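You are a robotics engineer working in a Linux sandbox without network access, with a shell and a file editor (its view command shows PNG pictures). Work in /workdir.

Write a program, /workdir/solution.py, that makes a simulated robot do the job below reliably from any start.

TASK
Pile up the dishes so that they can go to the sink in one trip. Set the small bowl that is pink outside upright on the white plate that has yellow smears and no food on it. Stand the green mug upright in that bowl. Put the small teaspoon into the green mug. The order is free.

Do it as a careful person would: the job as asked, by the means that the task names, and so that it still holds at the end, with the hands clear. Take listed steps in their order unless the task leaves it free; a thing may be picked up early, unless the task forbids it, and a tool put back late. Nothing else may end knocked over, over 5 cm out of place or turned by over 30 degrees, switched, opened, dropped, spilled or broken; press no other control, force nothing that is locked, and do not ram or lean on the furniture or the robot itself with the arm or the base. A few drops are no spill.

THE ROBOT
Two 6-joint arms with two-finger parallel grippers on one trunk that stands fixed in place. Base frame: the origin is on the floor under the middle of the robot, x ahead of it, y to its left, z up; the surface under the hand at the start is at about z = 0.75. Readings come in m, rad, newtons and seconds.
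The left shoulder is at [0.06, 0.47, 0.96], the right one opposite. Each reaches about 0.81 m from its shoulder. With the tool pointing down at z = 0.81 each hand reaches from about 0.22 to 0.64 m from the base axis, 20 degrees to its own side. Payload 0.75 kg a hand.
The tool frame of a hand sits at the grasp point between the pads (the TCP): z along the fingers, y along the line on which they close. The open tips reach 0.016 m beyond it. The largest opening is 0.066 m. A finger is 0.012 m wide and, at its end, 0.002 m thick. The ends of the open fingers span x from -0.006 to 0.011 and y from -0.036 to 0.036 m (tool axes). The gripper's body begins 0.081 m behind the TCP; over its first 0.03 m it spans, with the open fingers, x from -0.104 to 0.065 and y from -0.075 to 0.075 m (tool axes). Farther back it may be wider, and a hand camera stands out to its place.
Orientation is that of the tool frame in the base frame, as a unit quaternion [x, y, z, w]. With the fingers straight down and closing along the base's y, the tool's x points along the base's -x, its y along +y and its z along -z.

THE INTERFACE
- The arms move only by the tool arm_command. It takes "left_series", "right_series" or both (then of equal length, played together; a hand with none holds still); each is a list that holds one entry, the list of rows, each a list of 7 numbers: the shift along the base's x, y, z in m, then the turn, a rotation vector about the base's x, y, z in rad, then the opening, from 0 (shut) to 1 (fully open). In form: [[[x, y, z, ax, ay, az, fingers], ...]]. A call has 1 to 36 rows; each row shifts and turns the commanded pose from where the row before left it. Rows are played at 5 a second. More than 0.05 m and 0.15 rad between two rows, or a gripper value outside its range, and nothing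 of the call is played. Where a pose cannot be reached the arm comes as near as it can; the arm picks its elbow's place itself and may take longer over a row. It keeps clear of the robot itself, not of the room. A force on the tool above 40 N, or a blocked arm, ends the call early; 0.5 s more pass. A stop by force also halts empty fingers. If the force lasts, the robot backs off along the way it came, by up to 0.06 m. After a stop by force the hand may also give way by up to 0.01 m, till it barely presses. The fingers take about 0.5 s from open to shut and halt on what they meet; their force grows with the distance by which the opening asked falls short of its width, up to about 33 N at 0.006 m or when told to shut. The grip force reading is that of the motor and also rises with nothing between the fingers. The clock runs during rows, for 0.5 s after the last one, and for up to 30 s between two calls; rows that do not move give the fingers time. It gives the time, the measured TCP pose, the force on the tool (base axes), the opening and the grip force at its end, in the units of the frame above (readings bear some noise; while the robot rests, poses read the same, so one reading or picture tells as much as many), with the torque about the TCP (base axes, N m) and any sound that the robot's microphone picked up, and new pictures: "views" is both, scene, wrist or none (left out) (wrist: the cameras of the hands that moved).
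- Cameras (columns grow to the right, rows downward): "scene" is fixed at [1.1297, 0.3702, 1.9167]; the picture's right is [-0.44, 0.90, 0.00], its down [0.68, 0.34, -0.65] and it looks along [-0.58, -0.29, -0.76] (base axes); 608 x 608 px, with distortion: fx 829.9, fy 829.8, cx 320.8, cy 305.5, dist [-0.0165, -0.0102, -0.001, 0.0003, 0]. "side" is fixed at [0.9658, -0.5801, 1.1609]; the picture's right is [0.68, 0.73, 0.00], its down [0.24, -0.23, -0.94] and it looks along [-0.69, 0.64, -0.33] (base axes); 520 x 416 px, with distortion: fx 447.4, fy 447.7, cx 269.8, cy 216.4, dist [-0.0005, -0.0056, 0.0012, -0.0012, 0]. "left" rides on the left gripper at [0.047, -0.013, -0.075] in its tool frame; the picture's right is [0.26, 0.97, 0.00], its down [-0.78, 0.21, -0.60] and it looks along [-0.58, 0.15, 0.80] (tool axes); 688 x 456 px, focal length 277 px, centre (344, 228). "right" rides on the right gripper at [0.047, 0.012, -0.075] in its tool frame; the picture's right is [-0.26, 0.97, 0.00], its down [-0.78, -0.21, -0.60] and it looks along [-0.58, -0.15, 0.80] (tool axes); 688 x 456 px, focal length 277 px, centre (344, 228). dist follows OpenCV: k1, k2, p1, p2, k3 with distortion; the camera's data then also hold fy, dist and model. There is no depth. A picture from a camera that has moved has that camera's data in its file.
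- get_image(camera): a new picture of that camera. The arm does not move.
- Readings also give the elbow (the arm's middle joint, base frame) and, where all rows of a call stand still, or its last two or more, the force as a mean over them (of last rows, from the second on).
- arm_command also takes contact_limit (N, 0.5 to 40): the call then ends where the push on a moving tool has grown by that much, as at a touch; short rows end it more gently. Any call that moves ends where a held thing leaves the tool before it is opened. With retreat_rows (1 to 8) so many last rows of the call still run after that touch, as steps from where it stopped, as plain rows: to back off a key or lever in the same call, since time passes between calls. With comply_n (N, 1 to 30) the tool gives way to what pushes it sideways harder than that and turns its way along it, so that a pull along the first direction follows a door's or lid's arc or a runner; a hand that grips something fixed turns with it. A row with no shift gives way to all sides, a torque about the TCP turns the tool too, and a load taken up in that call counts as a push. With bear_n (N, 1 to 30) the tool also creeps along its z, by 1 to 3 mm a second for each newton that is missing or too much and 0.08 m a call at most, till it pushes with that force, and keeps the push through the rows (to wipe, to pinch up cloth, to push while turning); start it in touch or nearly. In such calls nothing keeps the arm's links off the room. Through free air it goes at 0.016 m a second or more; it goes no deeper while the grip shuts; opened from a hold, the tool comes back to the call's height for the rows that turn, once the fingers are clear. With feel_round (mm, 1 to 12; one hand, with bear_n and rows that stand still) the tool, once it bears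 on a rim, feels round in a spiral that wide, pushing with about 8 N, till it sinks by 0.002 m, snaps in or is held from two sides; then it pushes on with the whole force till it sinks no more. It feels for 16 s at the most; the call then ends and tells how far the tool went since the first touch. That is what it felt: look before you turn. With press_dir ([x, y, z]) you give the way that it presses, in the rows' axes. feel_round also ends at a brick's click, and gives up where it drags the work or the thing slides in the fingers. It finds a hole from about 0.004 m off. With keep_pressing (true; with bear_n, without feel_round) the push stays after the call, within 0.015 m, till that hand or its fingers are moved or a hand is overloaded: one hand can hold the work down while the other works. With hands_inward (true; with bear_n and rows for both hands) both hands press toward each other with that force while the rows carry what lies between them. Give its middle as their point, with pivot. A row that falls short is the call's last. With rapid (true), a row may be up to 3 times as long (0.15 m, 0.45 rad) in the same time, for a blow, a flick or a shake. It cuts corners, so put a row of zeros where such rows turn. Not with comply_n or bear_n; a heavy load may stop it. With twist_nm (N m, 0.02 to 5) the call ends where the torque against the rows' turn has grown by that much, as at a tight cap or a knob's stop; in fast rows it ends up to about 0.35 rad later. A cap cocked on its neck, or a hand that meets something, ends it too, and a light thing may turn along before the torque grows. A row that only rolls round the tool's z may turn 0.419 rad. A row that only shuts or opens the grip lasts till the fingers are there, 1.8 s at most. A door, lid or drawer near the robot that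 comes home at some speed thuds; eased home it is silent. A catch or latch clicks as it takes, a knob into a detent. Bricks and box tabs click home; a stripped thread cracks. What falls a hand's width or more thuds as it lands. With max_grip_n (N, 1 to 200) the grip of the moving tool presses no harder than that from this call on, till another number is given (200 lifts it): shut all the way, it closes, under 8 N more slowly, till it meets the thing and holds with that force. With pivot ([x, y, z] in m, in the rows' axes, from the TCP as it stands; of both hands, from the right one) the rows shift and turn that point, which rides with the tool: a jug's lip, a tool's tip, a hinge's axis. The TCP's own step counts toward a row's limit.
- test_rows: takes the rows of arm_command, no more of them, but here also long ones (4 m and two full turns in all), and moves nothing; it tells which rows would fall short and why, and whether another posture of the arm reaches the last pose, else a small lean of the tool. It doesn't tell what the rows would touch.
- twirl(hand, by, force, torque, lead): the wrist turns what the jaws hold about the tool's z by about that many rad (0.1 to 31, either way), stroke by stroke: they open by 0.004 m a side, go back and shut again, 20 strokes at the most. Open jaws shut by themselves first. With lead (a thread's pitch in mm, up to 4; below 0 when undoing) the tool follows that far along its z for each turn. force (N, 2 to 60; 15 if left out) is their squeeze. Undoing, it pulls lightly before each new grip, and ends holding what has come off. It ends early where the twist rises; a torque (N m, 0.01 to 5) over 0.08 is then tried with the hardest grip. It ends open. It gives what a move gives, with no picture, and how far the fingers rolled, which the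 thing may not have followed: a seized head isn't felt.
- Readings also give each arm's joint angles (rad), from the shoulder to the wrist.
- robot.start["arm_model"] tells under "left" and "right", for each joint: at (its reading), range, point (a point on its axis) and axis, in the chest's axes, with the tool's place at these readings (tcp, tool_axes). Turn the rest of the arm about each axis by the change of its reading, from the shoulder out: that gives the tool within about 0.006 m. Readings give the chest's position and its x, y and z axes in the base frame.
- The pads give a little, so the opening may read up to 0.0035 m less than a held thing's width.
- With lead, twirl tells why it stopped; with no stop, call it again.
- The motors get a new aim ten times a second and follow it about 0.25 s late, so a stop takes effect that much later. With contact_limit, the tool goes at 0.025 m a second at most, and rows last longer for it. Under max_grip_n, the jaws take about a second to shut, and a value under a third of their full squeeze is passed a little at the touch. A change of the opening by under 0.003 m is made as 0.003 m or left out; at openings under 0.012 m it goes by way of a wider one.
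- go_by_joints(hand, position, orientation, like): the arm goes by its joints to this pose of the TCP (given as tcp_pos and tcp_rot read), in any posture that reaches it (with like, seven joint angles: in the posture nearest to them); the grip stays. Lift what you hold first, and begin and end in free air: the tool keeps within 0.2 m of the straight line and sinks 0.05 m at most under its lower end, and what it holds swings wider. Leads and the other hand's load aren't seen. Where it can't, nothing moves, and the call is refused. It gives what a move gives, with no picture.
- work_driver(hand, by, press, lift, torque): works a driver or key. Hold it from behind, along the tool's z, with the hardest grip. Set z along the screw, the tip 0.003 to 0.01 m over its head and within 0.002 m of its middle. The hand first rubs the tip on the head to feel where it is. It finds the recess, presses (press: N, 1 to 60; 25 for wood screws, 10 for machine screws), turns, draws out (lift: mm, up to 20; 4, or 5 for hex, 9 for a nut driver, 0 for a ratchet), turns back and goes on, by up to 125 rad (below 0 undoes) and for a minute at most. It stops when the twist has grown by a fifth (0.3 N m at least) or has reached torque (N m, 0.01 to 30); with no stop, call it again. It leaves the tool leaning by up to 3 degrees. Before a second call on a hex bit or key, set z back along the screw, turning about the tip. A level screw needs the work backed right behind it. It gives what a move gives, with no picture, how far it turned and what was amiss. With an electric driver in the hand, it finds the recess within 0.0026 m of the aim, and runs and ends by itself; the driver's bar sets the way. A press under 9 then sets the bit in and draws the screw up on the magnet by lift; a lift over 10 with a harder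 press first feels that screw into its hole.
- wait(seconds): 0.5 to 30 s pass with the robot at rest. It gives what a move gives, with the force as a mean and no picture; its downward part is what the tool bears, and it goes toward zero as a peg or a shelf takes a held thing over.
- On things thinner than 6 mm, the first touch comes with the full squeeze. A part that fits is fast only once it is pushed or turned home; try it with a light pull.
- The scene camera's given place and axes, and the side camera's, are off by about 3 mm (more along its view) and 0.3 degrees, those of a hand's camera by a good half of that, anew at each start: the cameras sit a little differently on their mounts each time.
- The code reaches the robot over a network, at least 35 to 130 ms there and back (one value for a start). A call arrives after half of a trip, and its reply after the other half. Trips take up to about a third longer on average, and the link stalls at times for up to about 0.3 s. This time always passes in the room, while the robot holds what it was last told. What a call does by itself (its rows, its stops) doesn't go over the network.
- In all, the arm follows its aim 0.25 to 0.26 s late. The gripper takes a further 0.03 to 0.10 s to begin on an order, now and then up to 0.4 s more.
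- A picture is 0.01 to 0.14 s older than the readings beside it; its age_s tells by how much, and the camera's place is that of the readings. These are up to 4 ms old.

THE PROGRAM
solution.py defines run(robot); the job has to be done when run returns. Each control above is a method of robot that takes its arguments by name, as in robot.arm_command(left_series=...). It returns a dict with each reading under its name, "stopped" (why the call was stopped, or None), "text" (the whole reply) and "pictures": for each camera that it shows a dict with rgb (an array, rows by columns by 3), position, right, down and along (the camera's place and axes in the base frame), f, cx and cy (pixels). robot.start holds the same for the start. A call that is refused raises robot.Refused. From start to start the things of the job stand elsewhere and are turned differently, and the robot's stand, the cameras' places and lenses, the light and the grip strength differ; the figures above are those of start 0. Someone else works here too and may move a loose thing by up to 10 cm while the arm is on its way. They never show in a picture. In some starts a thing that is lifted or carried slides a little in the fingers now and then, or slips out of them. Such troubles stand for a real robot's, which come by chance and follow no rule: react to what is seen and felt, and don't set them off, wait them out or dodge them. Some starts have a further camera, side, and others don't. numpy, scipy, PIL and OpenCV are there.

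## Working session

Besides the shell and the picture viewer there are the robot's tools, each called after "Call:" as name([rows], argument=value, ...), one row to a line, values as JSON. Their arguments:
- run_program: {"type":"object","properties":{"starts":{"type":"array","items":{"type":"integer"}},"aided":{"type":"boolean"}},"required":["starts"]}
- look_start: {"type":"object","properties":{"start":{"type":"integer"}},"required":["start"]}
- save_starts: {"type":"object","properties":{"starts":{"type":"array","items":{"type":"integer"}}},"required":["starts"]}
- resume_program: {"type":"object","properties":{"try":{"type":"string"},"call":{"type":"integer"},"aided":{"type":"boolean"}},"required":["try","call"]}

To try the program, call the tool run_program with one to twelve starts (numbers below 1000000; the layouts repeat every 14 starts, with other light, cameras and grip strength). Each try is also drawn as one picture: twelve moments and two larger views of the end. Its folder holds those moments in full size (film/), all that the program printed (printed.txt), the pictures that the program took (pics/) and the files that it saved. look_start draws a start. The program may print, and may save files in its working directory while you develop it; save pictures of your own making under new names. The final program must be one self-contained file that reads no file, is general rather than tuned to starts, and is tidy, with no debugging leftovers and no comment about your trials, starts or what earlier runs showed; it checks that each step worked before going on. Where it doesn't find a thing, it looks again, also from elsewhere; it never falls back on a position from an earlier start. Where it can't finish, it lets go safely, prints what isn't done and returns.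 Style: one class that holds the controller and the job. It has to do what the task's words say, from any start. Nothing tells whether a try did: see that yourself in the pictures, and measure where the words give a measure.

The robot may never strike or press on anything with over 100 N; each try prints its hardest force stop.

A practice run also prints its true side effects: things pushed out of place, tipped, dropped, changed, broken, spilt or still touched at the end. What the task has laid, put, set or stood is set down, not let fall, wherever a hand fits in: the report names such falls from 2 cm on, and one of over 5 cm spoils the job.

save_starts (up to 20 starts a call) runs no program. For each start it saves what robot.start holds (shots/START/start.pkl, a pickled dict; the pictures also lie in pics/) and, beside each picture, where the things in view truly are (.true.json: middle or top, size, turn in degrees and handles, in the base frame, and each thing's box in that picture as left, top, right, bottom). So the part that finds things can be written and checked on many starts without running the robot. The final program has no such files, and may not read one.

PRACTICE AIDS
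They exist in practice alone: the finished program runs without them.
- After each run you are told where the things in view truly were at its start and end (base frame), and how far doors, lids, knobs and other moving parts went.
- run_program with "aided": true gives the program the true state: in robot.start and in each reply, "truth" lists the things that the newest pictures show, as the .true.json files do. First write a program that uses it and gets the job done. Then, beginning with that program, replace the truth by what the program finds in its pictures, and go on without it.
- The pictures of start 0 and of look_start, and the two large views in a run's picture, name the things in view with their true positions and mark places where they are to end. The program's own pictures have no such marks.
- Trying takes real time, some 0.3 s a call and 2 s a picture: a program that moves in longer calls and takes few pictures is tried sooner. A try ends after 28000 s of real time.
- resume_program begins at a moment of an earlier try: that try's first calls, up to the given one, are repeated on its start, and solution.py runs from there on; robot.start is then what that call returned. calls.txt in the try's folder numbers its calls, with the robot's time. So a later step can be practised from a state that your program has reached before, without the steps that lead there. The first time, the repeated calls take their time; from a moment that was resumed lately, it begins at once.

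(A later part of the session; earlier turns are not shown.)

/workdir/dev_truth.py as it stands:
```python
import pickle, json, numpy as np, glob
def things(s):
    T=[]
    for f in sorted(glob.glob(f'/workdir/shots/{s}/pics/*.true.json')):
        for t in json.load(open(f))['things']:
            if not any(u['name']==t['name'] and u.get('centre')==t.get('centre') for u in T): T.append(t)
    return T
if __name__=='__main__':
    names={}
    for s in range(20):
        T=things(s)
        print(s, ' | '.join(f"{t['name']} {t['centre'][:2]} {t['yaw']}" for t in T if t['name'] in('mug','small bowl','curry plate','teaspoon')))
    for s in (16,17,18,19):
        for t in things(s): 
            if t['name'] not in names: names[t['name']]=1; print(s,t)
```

```bash
cd /workdir; cat > dev_kin.py <<'EOF'
import numpy as np
from scipy.spatial.transform import Rotation as Rot
J=[0,1,3,4,5,6]
class Kin:
    def __init__(s,m,chest=(0,0,0.96)):
        s.at=np.array(m['at'])[J]; s.rng=np.array(m['range'])[J]
        s.pt=np.array(m['point'])[J]+chest; s.ax=np.array(m['axis'])[J]; s.ax/=np.linalg.norm(s.ax,axis=1)[:,None]
        s.tcp=np.array(m['tcp'])+chest; s.R=Rot.from_matrix(np.array(m['tool_axes']).T).as_matrix()
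    def fk(s,q,jac=False):
        R=np.eye(3); t=np.zeros(3); P=[];A=[]
        for i in range(6):
            P.append(R@s.pt[i]+t); A.append(R@s.ax[i])
            Ri=Rot.from_rotvec(s.ax[i]*(q[i]-s.at[i])).as_matrix()
            t=t+R@(s.pt[i]-Ri@s.pt[i]); R=R@Ri
        p=R@s.tcp+t; Rt=R@s.R
        if jac:
            P=np.array(P);A=np.array(A)
            return p,Rt,np.vstack([np.cross(A,p-P).T,A.T]),P
        return p,Rt
    def ik(s,p,R,q):
        q=np.array(q,float)
        for _ in range(50):
            pp,RR,Jm,_=s.fk(q,True)
            e=np.r_[p-pp,Rot.from_matrix(R@RR.T).as_rotvec()]
            if np.abs(e).max()<1e-6:break
            q+=np.linalg.solve(Jm.T@Jm+1e-5*np.eye(6),Jm.T@e)
        return q
EOF
python3 - <<'EOF'
import pickle,numpy as np
from dev_kin import *
np.set_printoptions(precision=4,suppress=True,linewidth=200)
d=pickle.load(open('shots/0/start.pkl','rb'))
K={h:Kin(d['arm_model'][h]) for h in('left','right')}
for h in K:
    p,R,Jm,P=K[h].fk(np.zeros(6),True); print(h,p,'\n',R,'\n',P,'\n',Jm[3:].T)
log=pickle.load(open('runs/002_start0/log.pkl','rb'))
qp=None
for h,p,qq,r in log:
    q=np.array(r[h+'_joint angles'])[J]
    qc=K[h].ik(p,Rot.from_quat(qq).as_matrix(),q)
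    pp,RR,Jm,_=K[h].fk(q,True)
    tau=Jm.T@np.r_[r[h+'_contact_force'],r[h+'_wrist_torque']]
    print(h[0],'e',np.round((q-qc)*1000).astype(int),'dq',np.round((qc-qp)*1000).astype(int) if qp is not None else '','tau',np.round(tau,2),'fkerr',np.round((pp-r[h+'_tcp_pos'])*1000,1))
    if h=='right':qp=qc
EOF
```

```text
left [0.1194 0.47   1.7597] 
 [[ 1.      0.0007 -0.0008]
 [-0.0007  1.     -0.0001]
 [ 0.0008  0.0001  1.    ]] 
 [[0.06   0.47   0.9119]
 [0.06   0.47   0.96  ]
 [0.1195 0.47   1.26  ]
 [0.1195 0.47   1.46  ]
 [0.1195 0.47   1.56  ]
 [0.1194 0.4699 1.6647]] 
 [[ 0.      0.     -1.    ]
 [-0.      1.      0.    ]
 [-0.      1.     -0.    ]
 [ 0.      0.     -1.    ]
 [-0.0001  1.      0.    ]
 [ 0.      0.0001 -1.    ]]
right [ 0.1194 -0.47    1.7596] 
 [[ 1.     -0.0007 -0.0008]
 [ 0.0007  1.      0.    ]
 [ 0.0008 -0.      1.    ]] 
 [[ 0.06   -0.47    0.912 ]
 [ 0.06   -0.47    0.96  ]
 [ 0.1196 -0.47    1.26  ]
 [ 0.1195 -0.47    1.4599]
 [ 0.1195 -0.47    1.5599]
 [ 0.1195 -0.47    1.6646]] 
 [[ 0.      0.      1.    ]
 [-0.      1.      0.    ]
 [-0.      1.     -0.    ]
 [-0.     -0.      1.    ]
 [ 0.0001  1.     -0.    ]
 [-0.      0.      1.    ]]
r e [ -6  25 -11  16  14  -6] dq  tau [ 0.19 -0.05 -4.93  0.08 -3.23  0.02] fkerr [0.2 0.4 0.2]
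r e [-6 25 -8 16 12 -9] dq [0 0 0 0 0 0] tau [ 0.2  -0.09 -4.83  0.14 -3.12  0.04] fkerr [ 0.1  0.4 -0.5]
r e [-6 23 -8 16 12 -9] dq [0 0 0 0 0 0] tau [ 0.18  0.25 -4.15  0.07 -2.86 -0.  ] fkerr [0.1 0.5 0.3]
l e [ -5  19 -23  14  16   0] dq [-505 -411  286    0  125 -243] tau [ 0.17 -0.39 -4.01  0.04 -2.6   0.01] fkerr [ 0.2  0.1 -0.1]
r e [ -6  22 -11  16  14  -9] dq [  0   2   8   0 -10   0] tau [ 0.19 -0.27 -4.65  0.12 -2.9   0.02] fkerr [-0.2  0.5  0. ]
r e [ -8  18 -12  16  16  -9] dq [  0   2   8   0 -10   0] tau [-0.03 -0.15 -4.39 -0.07 -2.77  0.02] fkerr [0.4 0.  0.6]
r e [-8 16 -9 16 14 -9] dq [  0   2   8   0 -10   0] tau [-0.26 -0.61 -4.6  -0.16 -2.64  0.03] fkerr [ 0.3 -0.2  0.3]
r e [-8 14 -7 17 14 -9] dq [  0   2   8   0 -10   0] tau [ 0.12 -0.53 -4.22  0.08 -2.45  0.04] fkerr [ 0.2 -0.1 -0.1]
r e [-8 12 -8 17 15 -9] dq [  0   2   7   0 -10   0] tau [-0.22 -0.64 -4.2  -0.14 -2.37 -0.01] fkerr [ 0.2 -0.2  0.2]
r e [-8  9 -7 17 15 -9] dq [  0   2   7   0 -10   0] tau [ 0.1  -0.85 -3.93  0.04 -2.05  0.06] fkerr [ 0.2 -0.3 -0. ]
r e [-8 12  0 17  8 -9] dq [ 0 -2 -7  0 10  0] tau [ 0.35  1.36  0.33  0.09 -0.75  0.03] fkerr [ 0.3 -0.1 -0. ]
r e [ -8  13   8  17   5 -11] dq [ 0 -2 -7  0 10  0] tau [ 0.7   2.36  1.84  0.28 -0.21 -0.  ] fkerr [ 0.  -0.1  0.1]
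r e [ -8  15   7  17   7 -11] dq [ 0 -2 -8  0 10  0] tau [ 0.11  2.52  1.68 -0.03 -0.43 -0.  ] fkerr [-0.  -0.4 -0.2]
r e [ -8  17   6  17   7 -11] dq [ 0 -2 -8  0 10  0] tau [ 0.03  3.14  2.43 -0.08 -0.25 -0.01] fkerr [ 0.2 -0.2 -0. ]
r e [ -8  19   7  17   7 -11] dq [ 0 -2 -8  0 10  0] tau [ 0.06  2.69  2.12 -0.05 -0.24  0.02] fkerr [-0.1 -0.3 -0.4]
r e [ -8  20   6  17   7 -11] dq [ 0 -2 -8  0 10  0] tau [-0.18  2.67  1.71 -0.13 -0.48  0.04] fkerr [ 0.1 -0.1 -0.3]
r e [-4 13  4 17  7 -7] dq [-6  6 -7  0  2 -6] tau [0.62 2.32 2.47 0.25 0.24 0.03] fkerr [0.  0.2 0.5]
r e [-5  7  3 17  8 -8] dq [-6  6 -7  0  2 -6] tau [0.63 2.28 3.18 0.27 0.75 0.06] fkerr [-0.3 -0.  -0.1]
r e [-6  2  2 17 10 -6] dq [-6  6 -8  0  2 -6] tau [0.27 1.83 3.82 0.06 1.47 0.05] fkerr [-0.2 -0.2 -0. ]
r e [-6 -4  1 17 11 -7] dq [-6  6 -8  0  2 -6] tau [0.5  1.68 4.44 0.16 2.01 0.02] fkerr [ 0.2 -0.2  0.3]
r e [-5 -8  3 17  9 -8] dq [-6  6 -8  0  2 -6] tau [0.63 1.35 4.54 0.26 2.3  0.05] fkerr [ 0.1  0.3 -0.2]
r e [-11  -2  -4  17  11 -14] dq [ 6 -6  8  0 -2  6] tau [-0.4   0.79  2.56 -0.28  1.24 -0.03] fkerr [ 0.   0.2 -0.3]
r e [-13   4 -12  17  13 -13] dq [ 6 -6  8  0 -2  6] tau [-0.28 -0.74 -2.42 -0.19 -1.33 -0.06] fkerr [ 0.2  0.3 -0.4]
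r e [-14   9 -11  17  15 -15] dq [ 6 -6  8  0 -2  6] tau [ 0.02 -1.2  -3.5  -0.   -1.66 -0.05] fkerr [ 0.  -0.3 -0.7]
r e [-13  13  -8  17  14 -15] dq [ 6 -6  7  0 -2  6] tau [-0.47 -0.56 -4.25 -0.3  -2.48 -0.04] fkerr [-0.1 -0.1  0.2]
r e [-13  18  -8  17  12 -16] dq [ 6 -6  7  0 -2  6] tau [-0.29 -0.58 -4.79 -0.19 -2.84 -0.08] fkerr [0.4 0.  0.3]
r e [-13 -25   2  17  12 -19] dq [  41  179   98    0 -277   41] tau [-0.29 -2.   -1.66 -0.26 -0.04 -0.08] fkerr [0.3 0.2 0.2]
r e [ -8 -23   4  14   5 -14] dq [0 0 0 0 0 0] tau [-0.39 -2.21 -1.98 -0.03 -0.11  0.02] fkerr [-0.3  0.5  0.3]
r e [-10 -21   6  21   5 -17] dq [0 0 0 0 0 0] tau [ 0.32 -2.03 -1.41  0.07  0.11 -0.01] fkerr [ 0.4 -0.3 -0.5]
r e [ -8   8 -20  17  38   1] dq [   42   161  -531    -1   369 -1528] tau [-0.07  1.6   5.49  0.04  3.62  0.02] fkerr [-0.3  0.2 -0.3]
r e [  2   9  11 -11  -1   0] dq [   0    0    0    1   -1 3141] tau [-0.29  1.54  1.57 -0.13  0.31 -0.01] fkerr [-0.  -0.2 -0.7]
r e [-4 29  1 22  9 -8] dq [ -146   -37    99   -47  -408 -1702] tau [ 0.55 -0.59 -5.99  0.02 -4.25 -0.01] fkerr [-0.1  0.1  0.4]
r e [ -2 -16  23  29  10 -19] dq [ -67  295 -286   13 -186  -68] tau [ 0.48  1.94  5.62  0.07  4.14 -0.  ] fkerr [-0.3  0.5  0.6]
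r e [ -8  32  11  69   4 -67] dq [   4  -69  377  -91 -568   92] tau [-0.31  2.11 -3.63  0.05 -2.19  0.09] fkerr [ 0.2 -0.5 -0.4]
r e [ -8 -19  34  93  -6 -95] dq [-272  141 -156  138   12 -175] tau [ 0.76  0.17  4.26 -0.02  2.23 -0.04] fkerr [-0.2  0.3  0.9]
r e [ -5  21  -1  10   0 -11] dq [ 398 -671  398  -12 1058  199] tau [-0.08  0.91 -2.7  -0.17 -2.58 -0.07] fkerr [-0.1  0.2 -0.1]
```

```bash
cd /workdir; python3 - <<'EOF'
import cv2,numpy as np
ims=[cv2.imread(f'runs/002_start0/pics/{n}_right.png') for n in('030','033','034','039','040','042')]
cv2.imwrite('viz/a.png',np.vstack([np.hstack(ims[:2]),np.hstack(ims[2:4]),np.hstack(ims[4:])]))
EOF
```

```text
(no output)
```

View /workdir/viz/a.png

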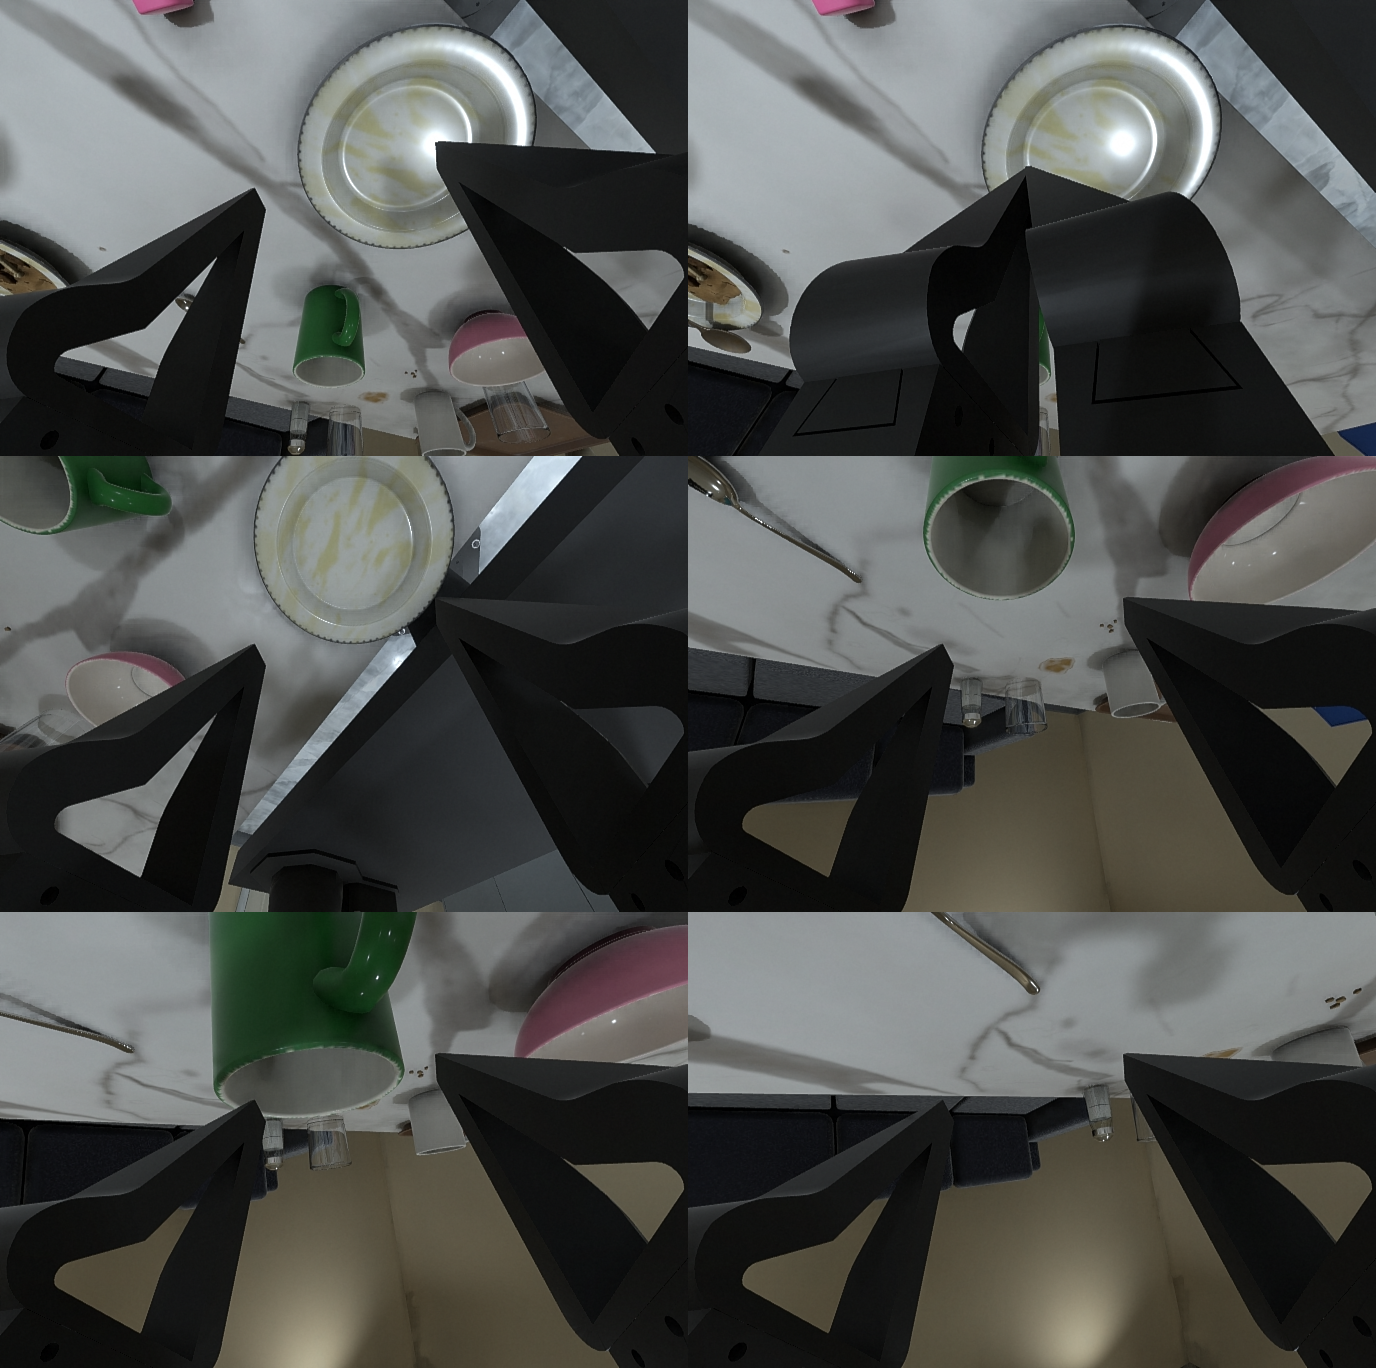

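```bash
cd /workdir; python3 - <<'EOF'
import cv2,numpy as np,pickle
def crop(s,cam,name,k=4,pad=12,idx=0):
    import json
    d=pickle.load(open(f'shots/{s}/start.pkl','rb'))
    t=[t for t in json.load(open(f'shots/{s}/pics/000_{cam}.true.json'))['things'] if t['name']==name and 'box' in t][idx]
    b=t['box']; im=d['pictures'][cam]['rgb'][:,:,::-1]
    cx,cy=(b[0]+b[2])/2,(b[1]+b[3])/2; h=max(b[2]-b[0],b[3]-b[1])/2+pad
    M=np.array([[200/h,0,200-200/h*cx],[0,200/h,200-200/h*cy]])
    return cv2.warpAffine(np.ascontiguousarray(im),M,(400,400),flags=cv2.INTER_CUBIC)
rows=[[crop(4,'scene','mug'),crop(4,'scene','small bowl'),crop(4,'scene','teaspoon')],
      [crop(4,'side','mug'),crop(4,'side','small bowl'),crop(0,'side','teaspoon')],
      [crop(5,'scene','small bowl'),crop(4,'side','curry plate'),crop(9,'side','teaspoon')]]
cv2.imwrite('viz/a.png',np.vstack([np.hstack(r) for r in rows]))
for s in range(20):
    d=pickle.load(open(f'shots/{s}/start.pkl','rb')); print(s,{c:(np.round(p['position'],2).tolist(),p['f'],p['rgb'].shape[:2]) for c,p in d['pictures'].items() if c in('side','left')})
EOF
```

```text
0 {'left': ([0.28, 0.14, 1.13], 277.0, (456, 688)), 'side': ([0.97, -0.58, 1.16], 447.4, (416, 520))}
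1 {'left': ([0.29, 0.11, 1.11], 277.0, (456, 688)), 'side': ([0.77, -0.8, 1.18], 468.0, (416, 520))}
2 {'left': ([0.28, 0.12, 1.11], 277.0, (456, 688)), 'side': ([0.63, -0.85, 1.23], 548.5, (416, 520))}
3 {'left': ([0.27, 0.15, 1.15], 277.0, (456, 688)), 'side': ([1.24, 0.08, 1.21], 531.4, (416, 520))}
4 {'left': ([0.26, 0.17, 1.2], 277.0, (456, 688)), 'side': ([0.61, -0.63, 1.29], 480.9, (416, 520))}
5 {'left': ([0.25, 0.17, 1.2], 277.0, (456, 688)), 'side': ([0.88, -0.59, 1.22], 447.9, (416, 520))}
6 {'left': ([0.23, 0.21, 1.21], 277.0, (456, 688)), 'side': ([1.09, -0.33, 1.11], 453.9, (416, 520))}
7 {'left': ([0.28, 0.13, 1.11], 277.0, (456, 688)), 'side': ([0.6, 0.81, 1.2], 546.6, (416, 520))}
8 {'left': ([0.3, 0.04, 1.1], 277.0, (456, 688)), 'side': ([1.22, 0.07, 1.32], 546.0, (416, 520))}
9 {'left': ([0.33, 0.18, 1.11], 277.0, (456, 688)), 'side': ([1.18, 0.23, 1.12], 528.1, (416, 520))}
10 {'left': ([0.24, -0.02, 1.1], 277.0, (456, 688)), 'side': ([1.35, 0.43, 1.22], 574.5, (416, 520))}
11 {'left': ([0.28, 0.14, 1.11], 277.0, (456, 688)), 'side': ([1.12, -0.19, 1.21], 497.5, (416, 520))}
12 {'left': ([0.33, 0.18, 1.11], 277.0, (456, 688)), 'side': ([0.32, -0.8, 1.3], 481.6, (416, 520))}
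13 {'left': ([0.29, 0.23, 1.16], 277.0, (456, 688)), 'side': ([0.53, 0.85, 1.32], 574.5, (416, 520))}
14 {'left': ([0.27, 0.15, 1.14], 277.0, (456, 688)), 'side': ([1.01, -0.54, 1.15], 447.4, (416, 520))}
15 {'left': ([0.29, 0.09, 1.11], 277.0, (456, 688)), 'side': ([1.23, 0.2, 1.11], 559.4, (416, 520))}
16 {'left': ([0.28, 0.11, 1.11], 277.0, (456, 688)), 'side': ([0.34, -0.92, 1.19], 529.6, (416, 520))}
17 {'left': ([0.31, 0.2, 1.13], 277.0, (456, 688)), 'side': ([1.06, 0.58, 1.12], 508.8, (416, 520))}
18 {'left': ([0.28, 0.25, 1.14], 277.0, (456, 688)), 'side': ([0.82, 0.77, 1.14], 574.5, (416, 520))}
19 {'left': ([0.32, 0.19, 1.11], 277.0, (456, 688)), 'side': ([0.79, 1.09, 1.43], 574.5, (416, 520))}
```

View /workdir/viz/a.png

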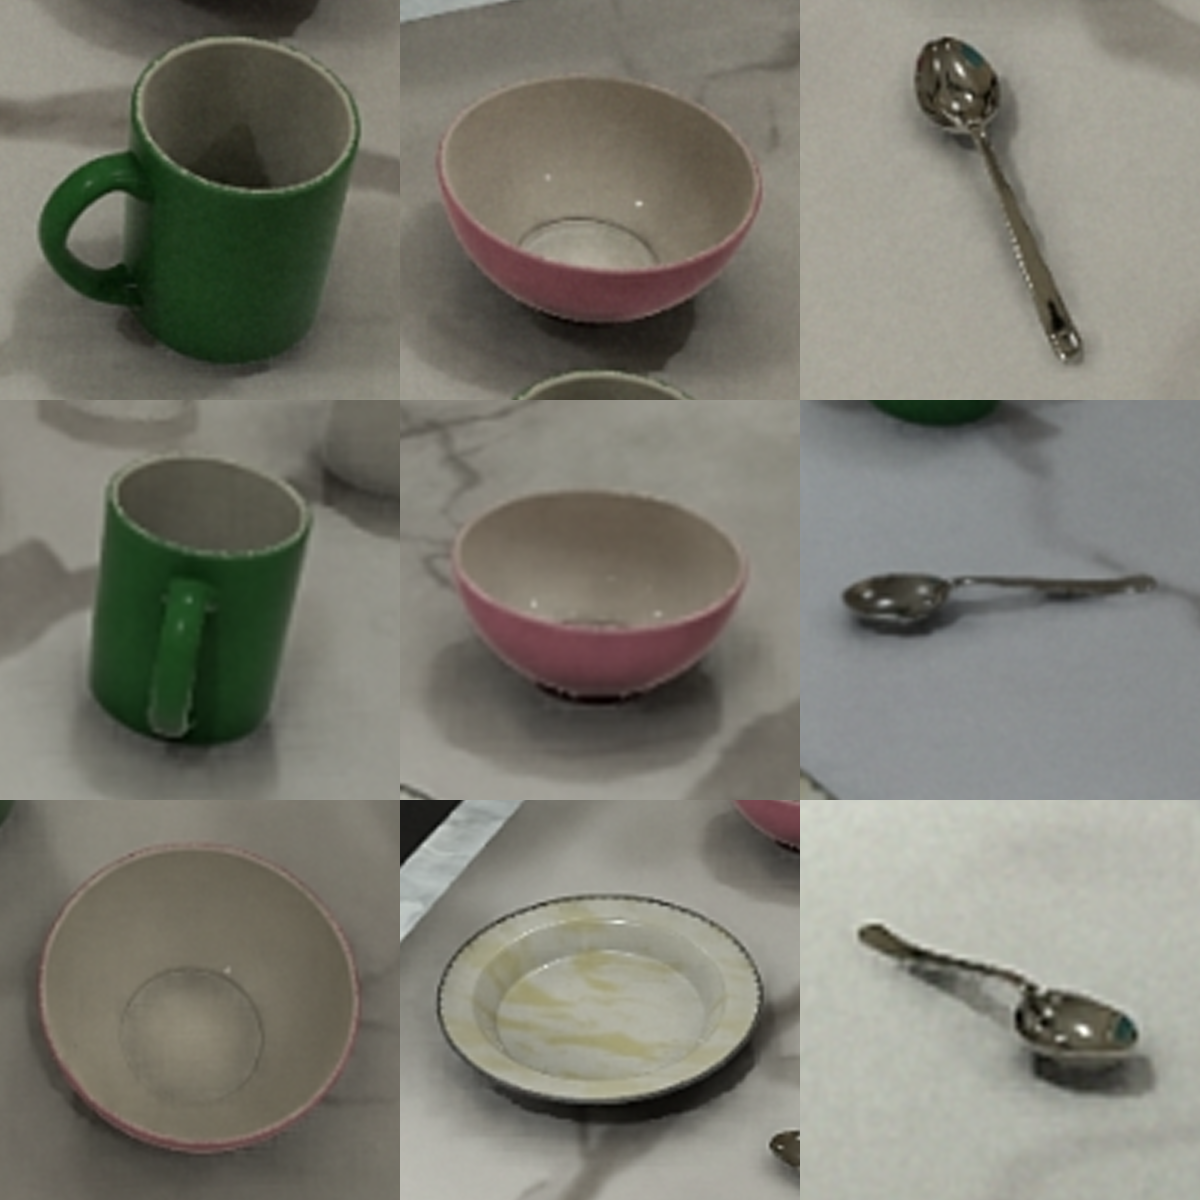

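```bash
cd /workdir; cat > dev_vis.py <<'EOF'
import numpy as np, cv2, json, pickle
from scipy.spatial.transform import Rotation as Rot
from scipy.ndimage import map_coordinates
np.set_printoptions(precision=4,suppress=True,linewidth=200)
def load(base):
    c=json.load(open(base+'.json')); c['rgb']=cv2.imread(base+'.png')[:,:,::-1].copy(); return c
def prep(c):
    v=dict(c); R=np.array([c['right'],c['down'],c['along']],float).T
    v['R']=Rot.from_matrix(R).as_matrix(); v['p']=np.array(c['position'],float)
    I=c['rgb'].astype(np.float32)
    m=I.mean(2); sel=(m>np.percentile(m,55))&(m<245)
    w=np.median(I[sel]/m[sel][:,None],0); lvl=np.median(m[sel])
    I=cv2.GaussianBlur(I/w/lvl,(0,0),0.6).astype(np.float32)
    r,g,b=I[...,0],I[...,1],I[...,2]; S=r+g+b+0.25
    v['I']=I; v['lum']=S/3-0.25/3
    v['dark']=-np.log(S/3)*0.4; v['pink']=(r-g)/S*1.5; v['green']=(g-np.maximum(r,b))/S
    return v
def project(v,P,R=None,p=None):
    X=(np.asarray(P)-(v['p'] if p is None else p))@(v['R'] if R is None else R)
    z=np.maximum(X[...,2],1e-3); x,y=X[...,0]/z,X[...,1]/z
    if 'dist' in v:
        k1,k2,p1,p2,k3=v['dist']; r2=np.minimum(x*x+y*y,2); k=1+r2*(k1+r2*(k2+r2*k3))
        x,y=x*k+2*p1*x*y+p2*(r2+2*x*x),y*k+p1*(r2+2*y*y)+2*p2*x*y
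    return np.stack([v['f']*x+v['cx'],v.get('fy',v['f'])*y+v['cy']],-1)
def samp(ch,uv):
    return map_coordinates(ch,[uv[...,1]-0.5,uv[...,0]-0.5],order=1,cval=np.nan)
RING={'curry plate':('dark',0.0905,0.027),'small bowl':('pink',0.0655,0.061),'mug':('green',0.0378,0.094)}
def ring(c,r,n=120):
    a=np.arange(n)*2*np.pi/n; d=np.stack([np.cos(a),np.sin(a),0*a],1); return c+r*d,d
def fit_cam(v,objs,pivot,x0=None,sig=(0.01,0.1)):
    """objs: [(name,xyz of ring)] -> camera correction (shift, rotvec about pivot)"""
    def cam(x):
        D=Rot.from_rotvec(x[3:]).as_matrix(); return D@v['R'],pivot+x[:3]+D@(v['p']-pivot)
    pts=[ring(c,RING[n][1]) for n,c in objs]
    fing=cv2.dilate((v['lum']<0.0).astype(np.uint8),np.ones((5,5)))
    def score(x,w):
        R,p=cam(x); s=0
        for (n,c),(P,d) in zip(objs,pts):
            a=project(v,P,R,p); nn=project(v,P+1e-3*d,R,p)-a; nn/=np.linalg.norm(nn,axis=1)[:,None]+1e-9
            t=np.arange(-w,w+1)[None,:,None]
            pr=samp(v[RING[n][0]],a[:,None]+t*nn[:,None]); g=np.nan_to_num(pr[:,2:]-pr[:,:-2])
            s+=np.clip(g.max(1),0,0.06).sum()
        return s
    if x0 is None:
        best=[]
        for a in np.arange(-8,8.1,1):
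            for b in np.arange(-8,8.1,1):
                x=np.r_[0,0,0,v['R']@np.radians([a,b,0])]; best.append((score(x,4),x))
        x=max(best,key=lambda t:t[0])[1]
    else: x=x0.copy()
    for w in (10,8,6,5,4,3,3,2,2,2):
        R,p=cam(x); A=[];B=[];W=[]
        for (n,c),(P,d) in zip(objs,pts):
            a=project(v,P,R,p); tg=project(v,P+1e-3*np.cross([0,0,1],d),R,p)-a
            nn=np.stack([tg[:,1],-tg[:,0]],1); nn/=np.linalg.norm(nn,axis=1)[:,None]+1e-9
            nn*=np.sign((nn*(project(v,P+1e-3*d,R,p)-a)).sum(1))[:,None]
            t=np.arange(-w-1,w+1.01,0.25)
            pr=samp(v[RING[n][0]],a[:,None]+t[None,:,None]*nn[:,None]); g=np.nan_to_num(pr[:,8:]-pr[:,:-8]); t=t[4:-4]
            k=(g*np.exp(-0.5*(t/w)**2)).argmax(1); gm=g[np.arange(len(k)),k]
            Jm=np.stack([((project(v,P,*cam(x+1e-5*e))-a)*nn).sum(1)/1e-5 for e in np.eye(6)],1)
            ok=(gm>0.02)&(k>0)&(k<len(t)-1)
            A.append(Jm[ok]);B.append(t[k][ok]);W.append(np.clip(gm[ok]/0.06,0,1))
        A=np.vstack(A);B=np.concatenate(B);W=np.concatenate(W); dx=np.zeros(6)
        Pr=np.diag([1/sig[0]**2]*3+[1/sig[1]**2]*3)
        for _ in range(8):
            ww=W/(1+((B-A@dx)/(0.25*w))**2)**2/4
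            H=A.T@(A*ww[:,None])+Pr; dx=np.linalg.solve(H,A.T@(ww*B)-Pr@x)
        x+=dx
    res=B-A@dx
    return x,cam(x),np.sqrt(np.diag(np.linalg.inv(H))),(np.abs(res)<1).sum(),np.median(np.abs(res))
def truth_rings(T):
    o=[]
    for t in T:
        if t['name'] in RING:
            c=np.array(t['centre'])
            if t['name']=='mug':
                if abs(t['yaw']-110)<0.1 and c[1]>0.1 and c[0]>0.6: continue
                c[:2]-=0.019*np.array([np.cos(np.radians(t['yaw'])),np.sin(np.radians(t['yaw']))])
            c[2]=t['foot_top_z'][0]+RING[t['name']][2]; o.append((t['name'],c))
    return o
def draw(v,objs,R,p):
    im=v['rgb'][:,:,::-1].copy()
    for n,c in objs:
        for uv in project(v,ring(c,RING[n][1],60)[0],R,p):
            if abs(uv).max()<2000: cv2.circle(im,(int(uv[0]),int(uv[1])),1,(0,0,255),-1)
    return im
EOF
cat > dev_t1.py <<'EOF'
from dev_vis import *
from dev_truth import things
log=pickle.load(open('runs/002_start0/log.pkl','rb'))
objs=truth_rings(things(0)); ims=[]
for h,p,qq,r in log:
    if 'right' in r['pictures']:
        v=prep(r['pictures']['right']); tcp=np.array(r['right_tcp_pos'])
        x,(R,pp),sd,n,med=fit_cam(v,objs,tcp)
        print(tcp,np.round(r['right_joint angles'],2),'shift',np.round(x[:3]*1000,1),'rot',np.round(np.degrees(x[3:]),1),'sd',np.round(sd[:3]*1000,1),np.round(np.degrees(sd[3:]),1),n,round(med,2))
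        ims.append(cv2.resize(draw(v,objs,R,pp),None,fx=0.6,fy=0.6,interpolation=cv2.INTER_AREA))
ims=ims[:9]
cv2.imwrite('viz/a.png',np.vstack([np.hstack(ims[i:i+3]) for i in (0,3,6)]))
for s in range(20):
    d=pickle.load(open(f'shots/{s}/start.pkl','rb')); objs=truth_rings(things(s))
    for h in('left','right'):
        v=prep(d['pictures'][h]); tcp=np.array(d[h+'_tcp_pos'])
        x,(R,pp),sd,n,med=fit_cam(v,objs,tcp)
        print(s,h[0],'shift',np.round(x[:3]*1000,1),'rot',np.round(np.degrees(x[3:]),1),'sd',np.round(sd[:3]*1000,1),np.round(np.degrees(sd[3:]),1),n,round(med,2))
EOF
time python3 dev_t1.py
```

```text
[ 0.2799 -0.1491  0.9933] [0.96 0.14 0.   1.62 0.02 1.41 0.18] shift [1.2 3.5 0.4] rot [-0.5 -2.4  2.5] sd [2.5 1.2 1.3] [0.3 0.5 0.3] 198 0.24
[ 0.2806 -0.1228  0.9095] [1.   0.27 0.   1.73 0.02 1.13 0.2 ] shift [1.6 3.  1. ] rot [-0.3 -1.9  3.4] sd [1.2 0.6 0.9] [0.2 0.3 0.2] 192 0.25
[ 0.2802 -0.1218  0.908 ] [1.   0.27 0.   1.73 0.01 1.13 0.21] shift [ 1.2  2.8 -0.2] rot [ 0.  -2.   3.4] sd [1.  0.7 0.8] [0.3 0.3 0.2] 169 0.24
[ 0.2788 -0.1214  0.9075] [1.   0.27 0.   1.74 0.02 1.13 0.21] shift [ 1.2  1.4 -1.5] rot [ 0.6 -0.8  0.9] sd [1.5 1.7 1.7] [0.7 0.5 0.4] 81 0.22
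[ 0.2992 -0.053   0.9824] [ 1.04  0.46  0.    1.18  0.02  1.53 -1.3 ] shift [ 3.3  3.2 -0.2] rot [ 0.3 -2.   2.6] sd [2.1 1.3 0.6] [0.3 0.5 0.2] 176 0.27
[ 0.2998 -0.0522  0.9732] [ 1.05  0.46  0.    1.21 -0.01  1.49  1.84] shift [1.1 2.1 0.5] rot [ 0.5 -1.8  3.1] sd [4.9 6.8 0.8] [1.8 1.2 0.9] 111 0.24
[ 0.3979 -0.0504  0.9627] [ 0.9   0.44  0.    1.3  -0.02  1.09  0.13] shift [1.6 2.4 1.9] rot [-0.7 -1.9  3.2] sd [3.6 1.7 1.7] [0.5 1.2 0.5] 97 0.25
[ 0.4838 -0.003   0.9295] [ 0.84  0.7   0.    1.03 -0.    0.91  0.05] shift [-2.3  3.6 -0.8] rot [-0.5 -3.6  3.1] sd [1.2 0.6 1.1] [0.5 0.9 0.2] 122 0.24
[ 0.4862 -0.005   0.865 ] [ 0.83  0.67  0.    1.4  -0.06  0.33  0.09] shift [-4.2  7.   0.7] rot [-0.9 -2.9  4. ] sd [0.8 0.5 0.5] [0.3 1.  0.7] 80 0.25
[ 0.6144 -0.113   0.8591] [ 0.56  0.76  0.    1.27  0.11  0.34 -0.11] shift [0. 0. 0.] rot [0. 0. 0.] sd [10. 10. 10.] [5.7 5.7 5.7] 0 nan
[ 0.2809 -0.1493  0.9922] [0.96 0.13 0.   1.63 0.01 1.4  0.17] shift [ 1.7  3.2 -0.6] rot [-0.4 -2.5  2.7] sd [2.4 1.1 1.3] [0.3 0.5 0.3] 201 0.23
0 l shift [-1.9 -1.8 -0.1] rot [-1.2  1.4  1. ] sd [2.4 2.7 1.8] [0.5 0.5 0.2] 172 0.25
0 r shift [2.  4.6 1.1] rot [-0.3 -2.   2.4] sd [4.9 2.3 1.7] [0.4 0.9 0.3] 169 0.24
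1 l shift [ 2.1 -5.1 -2.8] rot [ 0.7 -3.7  0.6] sd [4.4 2.1 1.7] [0.5 1.1 0.2] 96 0.22
1 r shift [ 3.2  1.2 -5.3] rot [-3.3 -1.9  4.9] sd [2.5 2.9 1.4] [0.5 0.4 0.2] 194 0.23
2 l shift [-4.2  1.2  2.8] rot [-2.2  0.4 -2.7] sd [3.4 1.3 2. ] [0.3 0.9 0.2] 164 0.25
2 r shift [ 4.7  2.2 -5.2] rot [-1.7 -2.4  5.1] sd [4.9 2.1 0.8] [0.5 1.1 0.3] 136 0.25
3 l shift [ 1.5 -0.5  0.4] rot [ 0.5 -0.4 -4.8] sd [3.9 1.9 1.9] [0.3 0.7 0.2] 155 0.24
3 r shift [-0.1 -0.   1.1] rot [ 0.9  0.4 -0. ] sd [6.2 6.4 2. ] [1.3 1.3 5.5] 120 0.24
4 l shift [-1.9 -7.1 -0.4] rot [ 0.1 -2.1 -0.4] sd [3.2 3.2 3.3] [0.5 0.6 0.2] 193 0.24
4 r shift [ 1.8 -6.2  2.1] rot [-2.3  2.  -0.1] sd [2.7 2.6 1.6] [0.4 0.5 0.2] 189 0.24
5 l shift [-0.5  3.1  1. ] rot [ 1.8 -0.6  0.3] sd [3.6 2.4 3.2] [0.4 0.6 0.2] 179 0.25
5 r shift [ 3.4  3.  -1.9] rot [-3.3 -2.4 -0.1] sd [3.5 2.5 1.8] [0.4 0.7 0.2] 188 0.24
6 l shift [ 4.7  4.2 -0.4] rot [ 2.4  0.3 -2.4] sd [3.6 3.8 5.1] [0.7 0.7 0.2] 168 0.23
6 r shift [-1.8  2.1  4.7] rot [1.4 2.4 0.8] sd [2.6 4.5 2.2] [0.8 0.4 0.3] 173 0.25
7 l shift [ 2.8  1.  -3.8] rot [ 2.3 -2.8 -1.2] sd [3.6 2.9 2.8] [0.7 1.  0.3] 128 0.24
7 r shift [-1.1  2.1  2.2] rot [ 2.7  2.2 -0.7] sd [9.1 9.3 2.7] [2.1 1.9 5.6] 74 0.25
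8 l shift [ 1.9  0.9 -1.7] rot [ 0.9 -1.3  0.1] sd [1.2 2.1 1.4] [0.4 0.3 0.2] 118 0.24
8 r shift [ 3.3 -0.1  0.4] rot [-2.8 -1.9  0.2] sd [4.2 7.6 1.5] [1.6 0.9 0.6] 97 0.26
9 l shift [-0.9  1.3 -3.9] rot [ 1.1  0.3 -0.3] sd [9.  9.1 2.7] [2.4 2.2 5.6] 65 0.21
9 r shift [3.7 3.3 1.5] rot [-2.2 -1.6 -0.6] sd [5.6 5.9 2.1] [1.2 1.2 0.5] 96 0.25
10 l shift [-2.7 -7.3  0.4] rot [-1.1 -3.2 -2.5] sd [3.9 2.5 2.2] [0.6 0.9 0.3] 99 0.25
10 r shift [-0.2  0.2  2.8] rot [-3.   2.7 -0.6] sd [7.  4.4 1.4] [0.6 1.  0.3] 194 0.23
11 l shift [-2.8 -2.6  2.7] rot [-1.7  1.2  4.1] sd [1.4 2.4 2.3] [0.5 0.4 0.2] 173 0.24
11 r shift [-3.4 -3.   4.9] rot [ 1.2  2.6 -1.4] sd [2.1 2.5 0.9] [0.5 0.4 0.2] 149 0.24
12 l shift [1.1 2.5 2.6] rot [-2.3  1.9  2.1] sd [2.6 2.8 3. ] [0.7 0.7 0.2] 126 0.24
12 r shift [1.9 2.7 2.1] rot [-0.3  0.3  0.2] sd [4.6 2.3 1.5] [0.5 1.  0.3] 163 0.21
13 l shift [ 0.9 -1.7  2.6] rot [-2.6 -0.3  2.5] sd [3.8 1.8 2.5] [0.4 0.7 0.1] 160 0.25
13 r shift [ 4.  -3.   1.2] rot [-3.6 -1.2  0.3] sd [2.2 2.6 1.2] [0.4 0.4 0.2] 185 0.25
14 l shift [ 1.5 -3.5 -0.3] rot [-1.1  1.1  1.2] sd [3.4 2.9 2. ] [0.5 0.7 0.2] 145 0.25
14 r shift [3.  3.4 1.9] rot [-0.2 -2.6  2.1] sd [5.2 2.2 1.7] [0.4 0.8 0.2] 204 0.25
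15 l shift [ 2.  -3.7 -1.1] rot [ 0.6 -3.7  0.6] sd [2.  1.6 1.5] [0.4 0.4 0.2] 119 0.22
15 r shift [ 2.5 -2.3 -2.1] rot [-3.5 -1.8  5.4] sd [1.6 1.9 0.8] [0.4 0.3 0.2] 181 0.25
16 l shift [-2.7 -2.5  1.1] rot [-2.3  0.6 -2.8] sd [3.6 1.2 1.8] [0.3 0.9 0.2] 168 0.25
16 r shift [ 3.   1.7 -0.1] rot [-2.  -2.4  5. ] sd [4.8 3.4 1.9] [0.8 1.  0.4] 139 0.22
17 l shift [-1.8 -1.   1.3] rot [ 0.6 -0.5 -4.6] sd [3.3 1.4 2.1] [0.3 0.8 0.1] 153 0.2
17 r shift [-2.8 -2.9  3.9] rot [0.6 0.5 1.9] sd [5.3 4.8 2.8] [0.7 1.  0.7] 126 0.23
18 l shift [ 1.5 -1.1  0.9] rot [ 0.4 -1.9 -0.9] sd [2.  2.1 2.6] [0.4 0.5 0.2] 176 0.01
18 r shift [ 1.1 -1.5  2.7] rot [-2.8  1.6 -0.4] sd [3.  4.1 2.3] [0.8 0.5 0.4] 138 0.28
19 l shift [-2.1  5.6 -0. ] rot [ 1.7 -0.3 -0.3] sd [1.6 1.  0.9] [0.2 0.4 0.1] 195 0.22
19 r shift [-2.1 -1.1  0.9] rot [-3.  -2.8  0.1] sd [2.2 1.1 0.6] [0.2 0.5 0.1] 209 0.24
numpy/_core/fromnumeric.py:3860: RuntimeWarning: Mean of empty slice.
  return _methods._mean(a, axis=axis, dtype=dtype,
numpy/_core/_methods.py:144: RuntimeWarning: invalid value encountered in scalar divide
  ret = ret.dtype.type(ret / rcount)

real	0m8.014s
user	0m7.956s
sys	0m0.180s
```

View /workdir/viz/a.png

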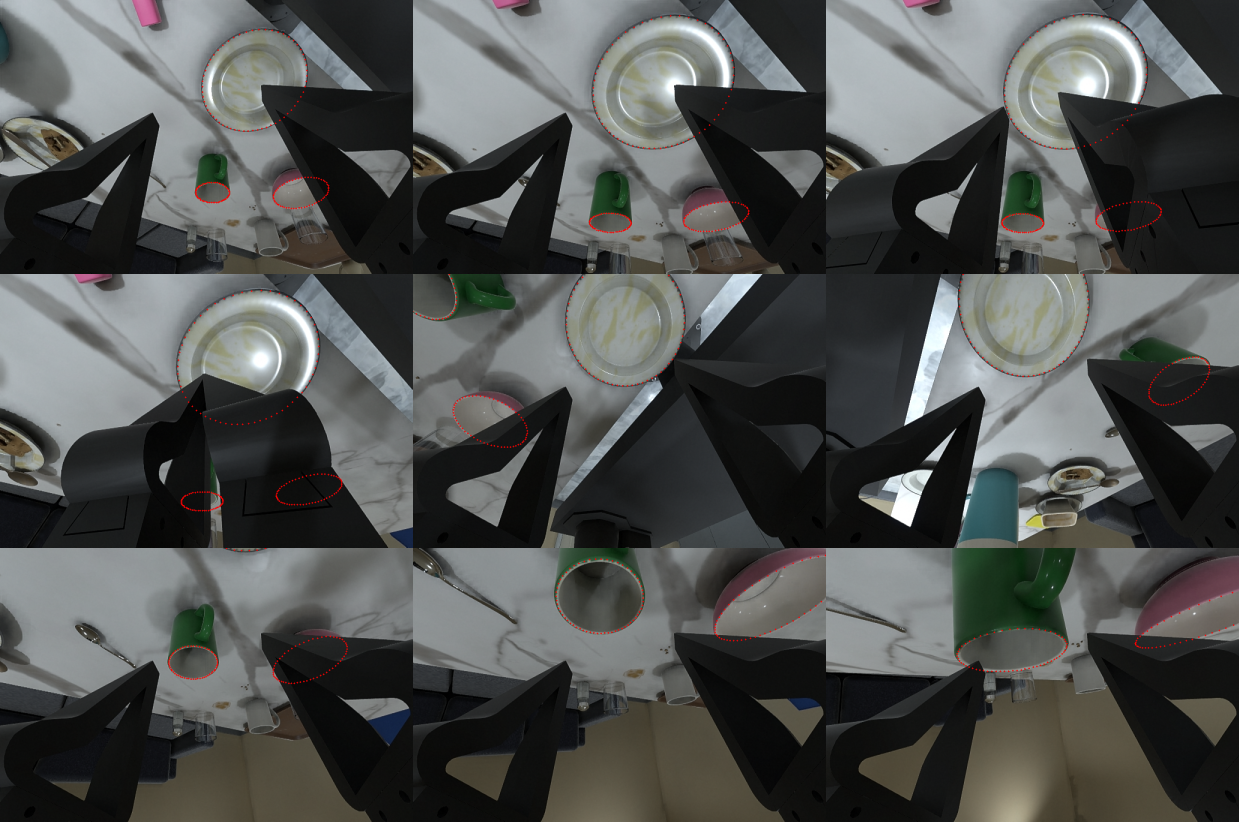

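```bash
cd /workdir; cat dev_kin.py > solution.py; cat >> solution.py <<'EOF'
import pickle
np.set_printoptions(precision=4, suppress=True, linewidth=200)
DOWN=Rot.from_quat([0,1,0,0])
def pose(az,tilt,spin=0):
    return (Rot.from_euler('z',az,degrees=True)*Rot.from_euler('y',-tilt,degrees=True)*Rot.from_euler('z',spin,degrees=True)*DOWN).as_matrix()
def run(robot):
    s=robot.start
    K={h:Kin(s['arm_model'][h]) for h in('left','right')}
    cmd={h:(np.array(s[h+'_tcp_pos']),DOWN.as_matrix()) for h in K}
    qc={h:K[h].ik(*cmd[h],np.array(s[h+'_joint angles'])[J]) for h in K}
    log=[]
    def movej(h,q,step=0.08,views=None,hold=0):
        n=int(np.ceil(np.abs(q-qc[h]).max()/step))
        while True:
            rows=[];p0,R0=cmd[h]
            for k in range(1,n+1):
                p,R=K[h].fk(qc[h]+(q-qc[h])*k/n)
                rows.append(list(p-p0)+list(Rot.from_matrix(R@R0.T).as_rotvec())+[1.0]);p0,R0=p,R
            a=np.array(rows)
            if np.linalg.norm(a[:,:3],axis=1).max()<0.045 and np.linalg.norm(a[:,3:6],axis=1).max()<0.14:break
            n+=1
        rows+=[[0]*6+[1.0]]*hold
        for i in range(0,len(rows),36):
            kw={h+'_series':[rows[i:i+36]]}
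            if views and i+36>=len(rows):kw['views']=views
            r=robot.arm_command(**kw)
        cmd[h]=(p0,R0);qc[h]=q.copy()
        if r['stopped']:print('STOP',r['stopped'])
        if views: log.append((h,p0,Rot.from_matrix(R0).as_quat(),r))
        return np.array(r[h+'_joint angles'])[J]-q
    for h,sg in(('right',1),('left',-1)):
        for i,(p,R) in enumerate([([0.30,-0.2,1.0],pose(45*sg,0)),([0.42,-0.1,0.98],pose(45*sg,10)),([0.55,-0.05,0.98],pose(40*sg,40)),([0.35,-0.15,0.95],pose(45*sg,20,90)),([0.30,-0.3,1.05],pose(30*sg,0))]):
            p=np.array(p)*[1,sg,1]
            q=K[h].ik(p,R,qc[h])
            movej(h,q-0.05)
            if i==1:
                pp,RR=K[h].fk(q-0.05)
                r=robot.go_by_joints(hand=h,position=list(pp),orientation=list(Rot.from_matrix(RR).as_quat()))
                print('gbj',np.round((np.array(r[h+'_joint angles'])[J]-q+0.05)*1000))
            ep=movej(h,q,step=0.025); ep2=movej(h,q+0.05,step=0.01); em=movej(h,q,step=0.025,views='wrist'); em2=movej(h,q-0.05,step=0.01)
            print(h[0],np.round(q,2),'fric',np.round((em-ep)*500),np.round((em2-ep2)*500),'bias',np.round((em+ep)*500),np.round((em2+ep2)*500))
    pickle.dump(log,open('log.pkl','wb'))
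EOF
```

```text
(no output)
```

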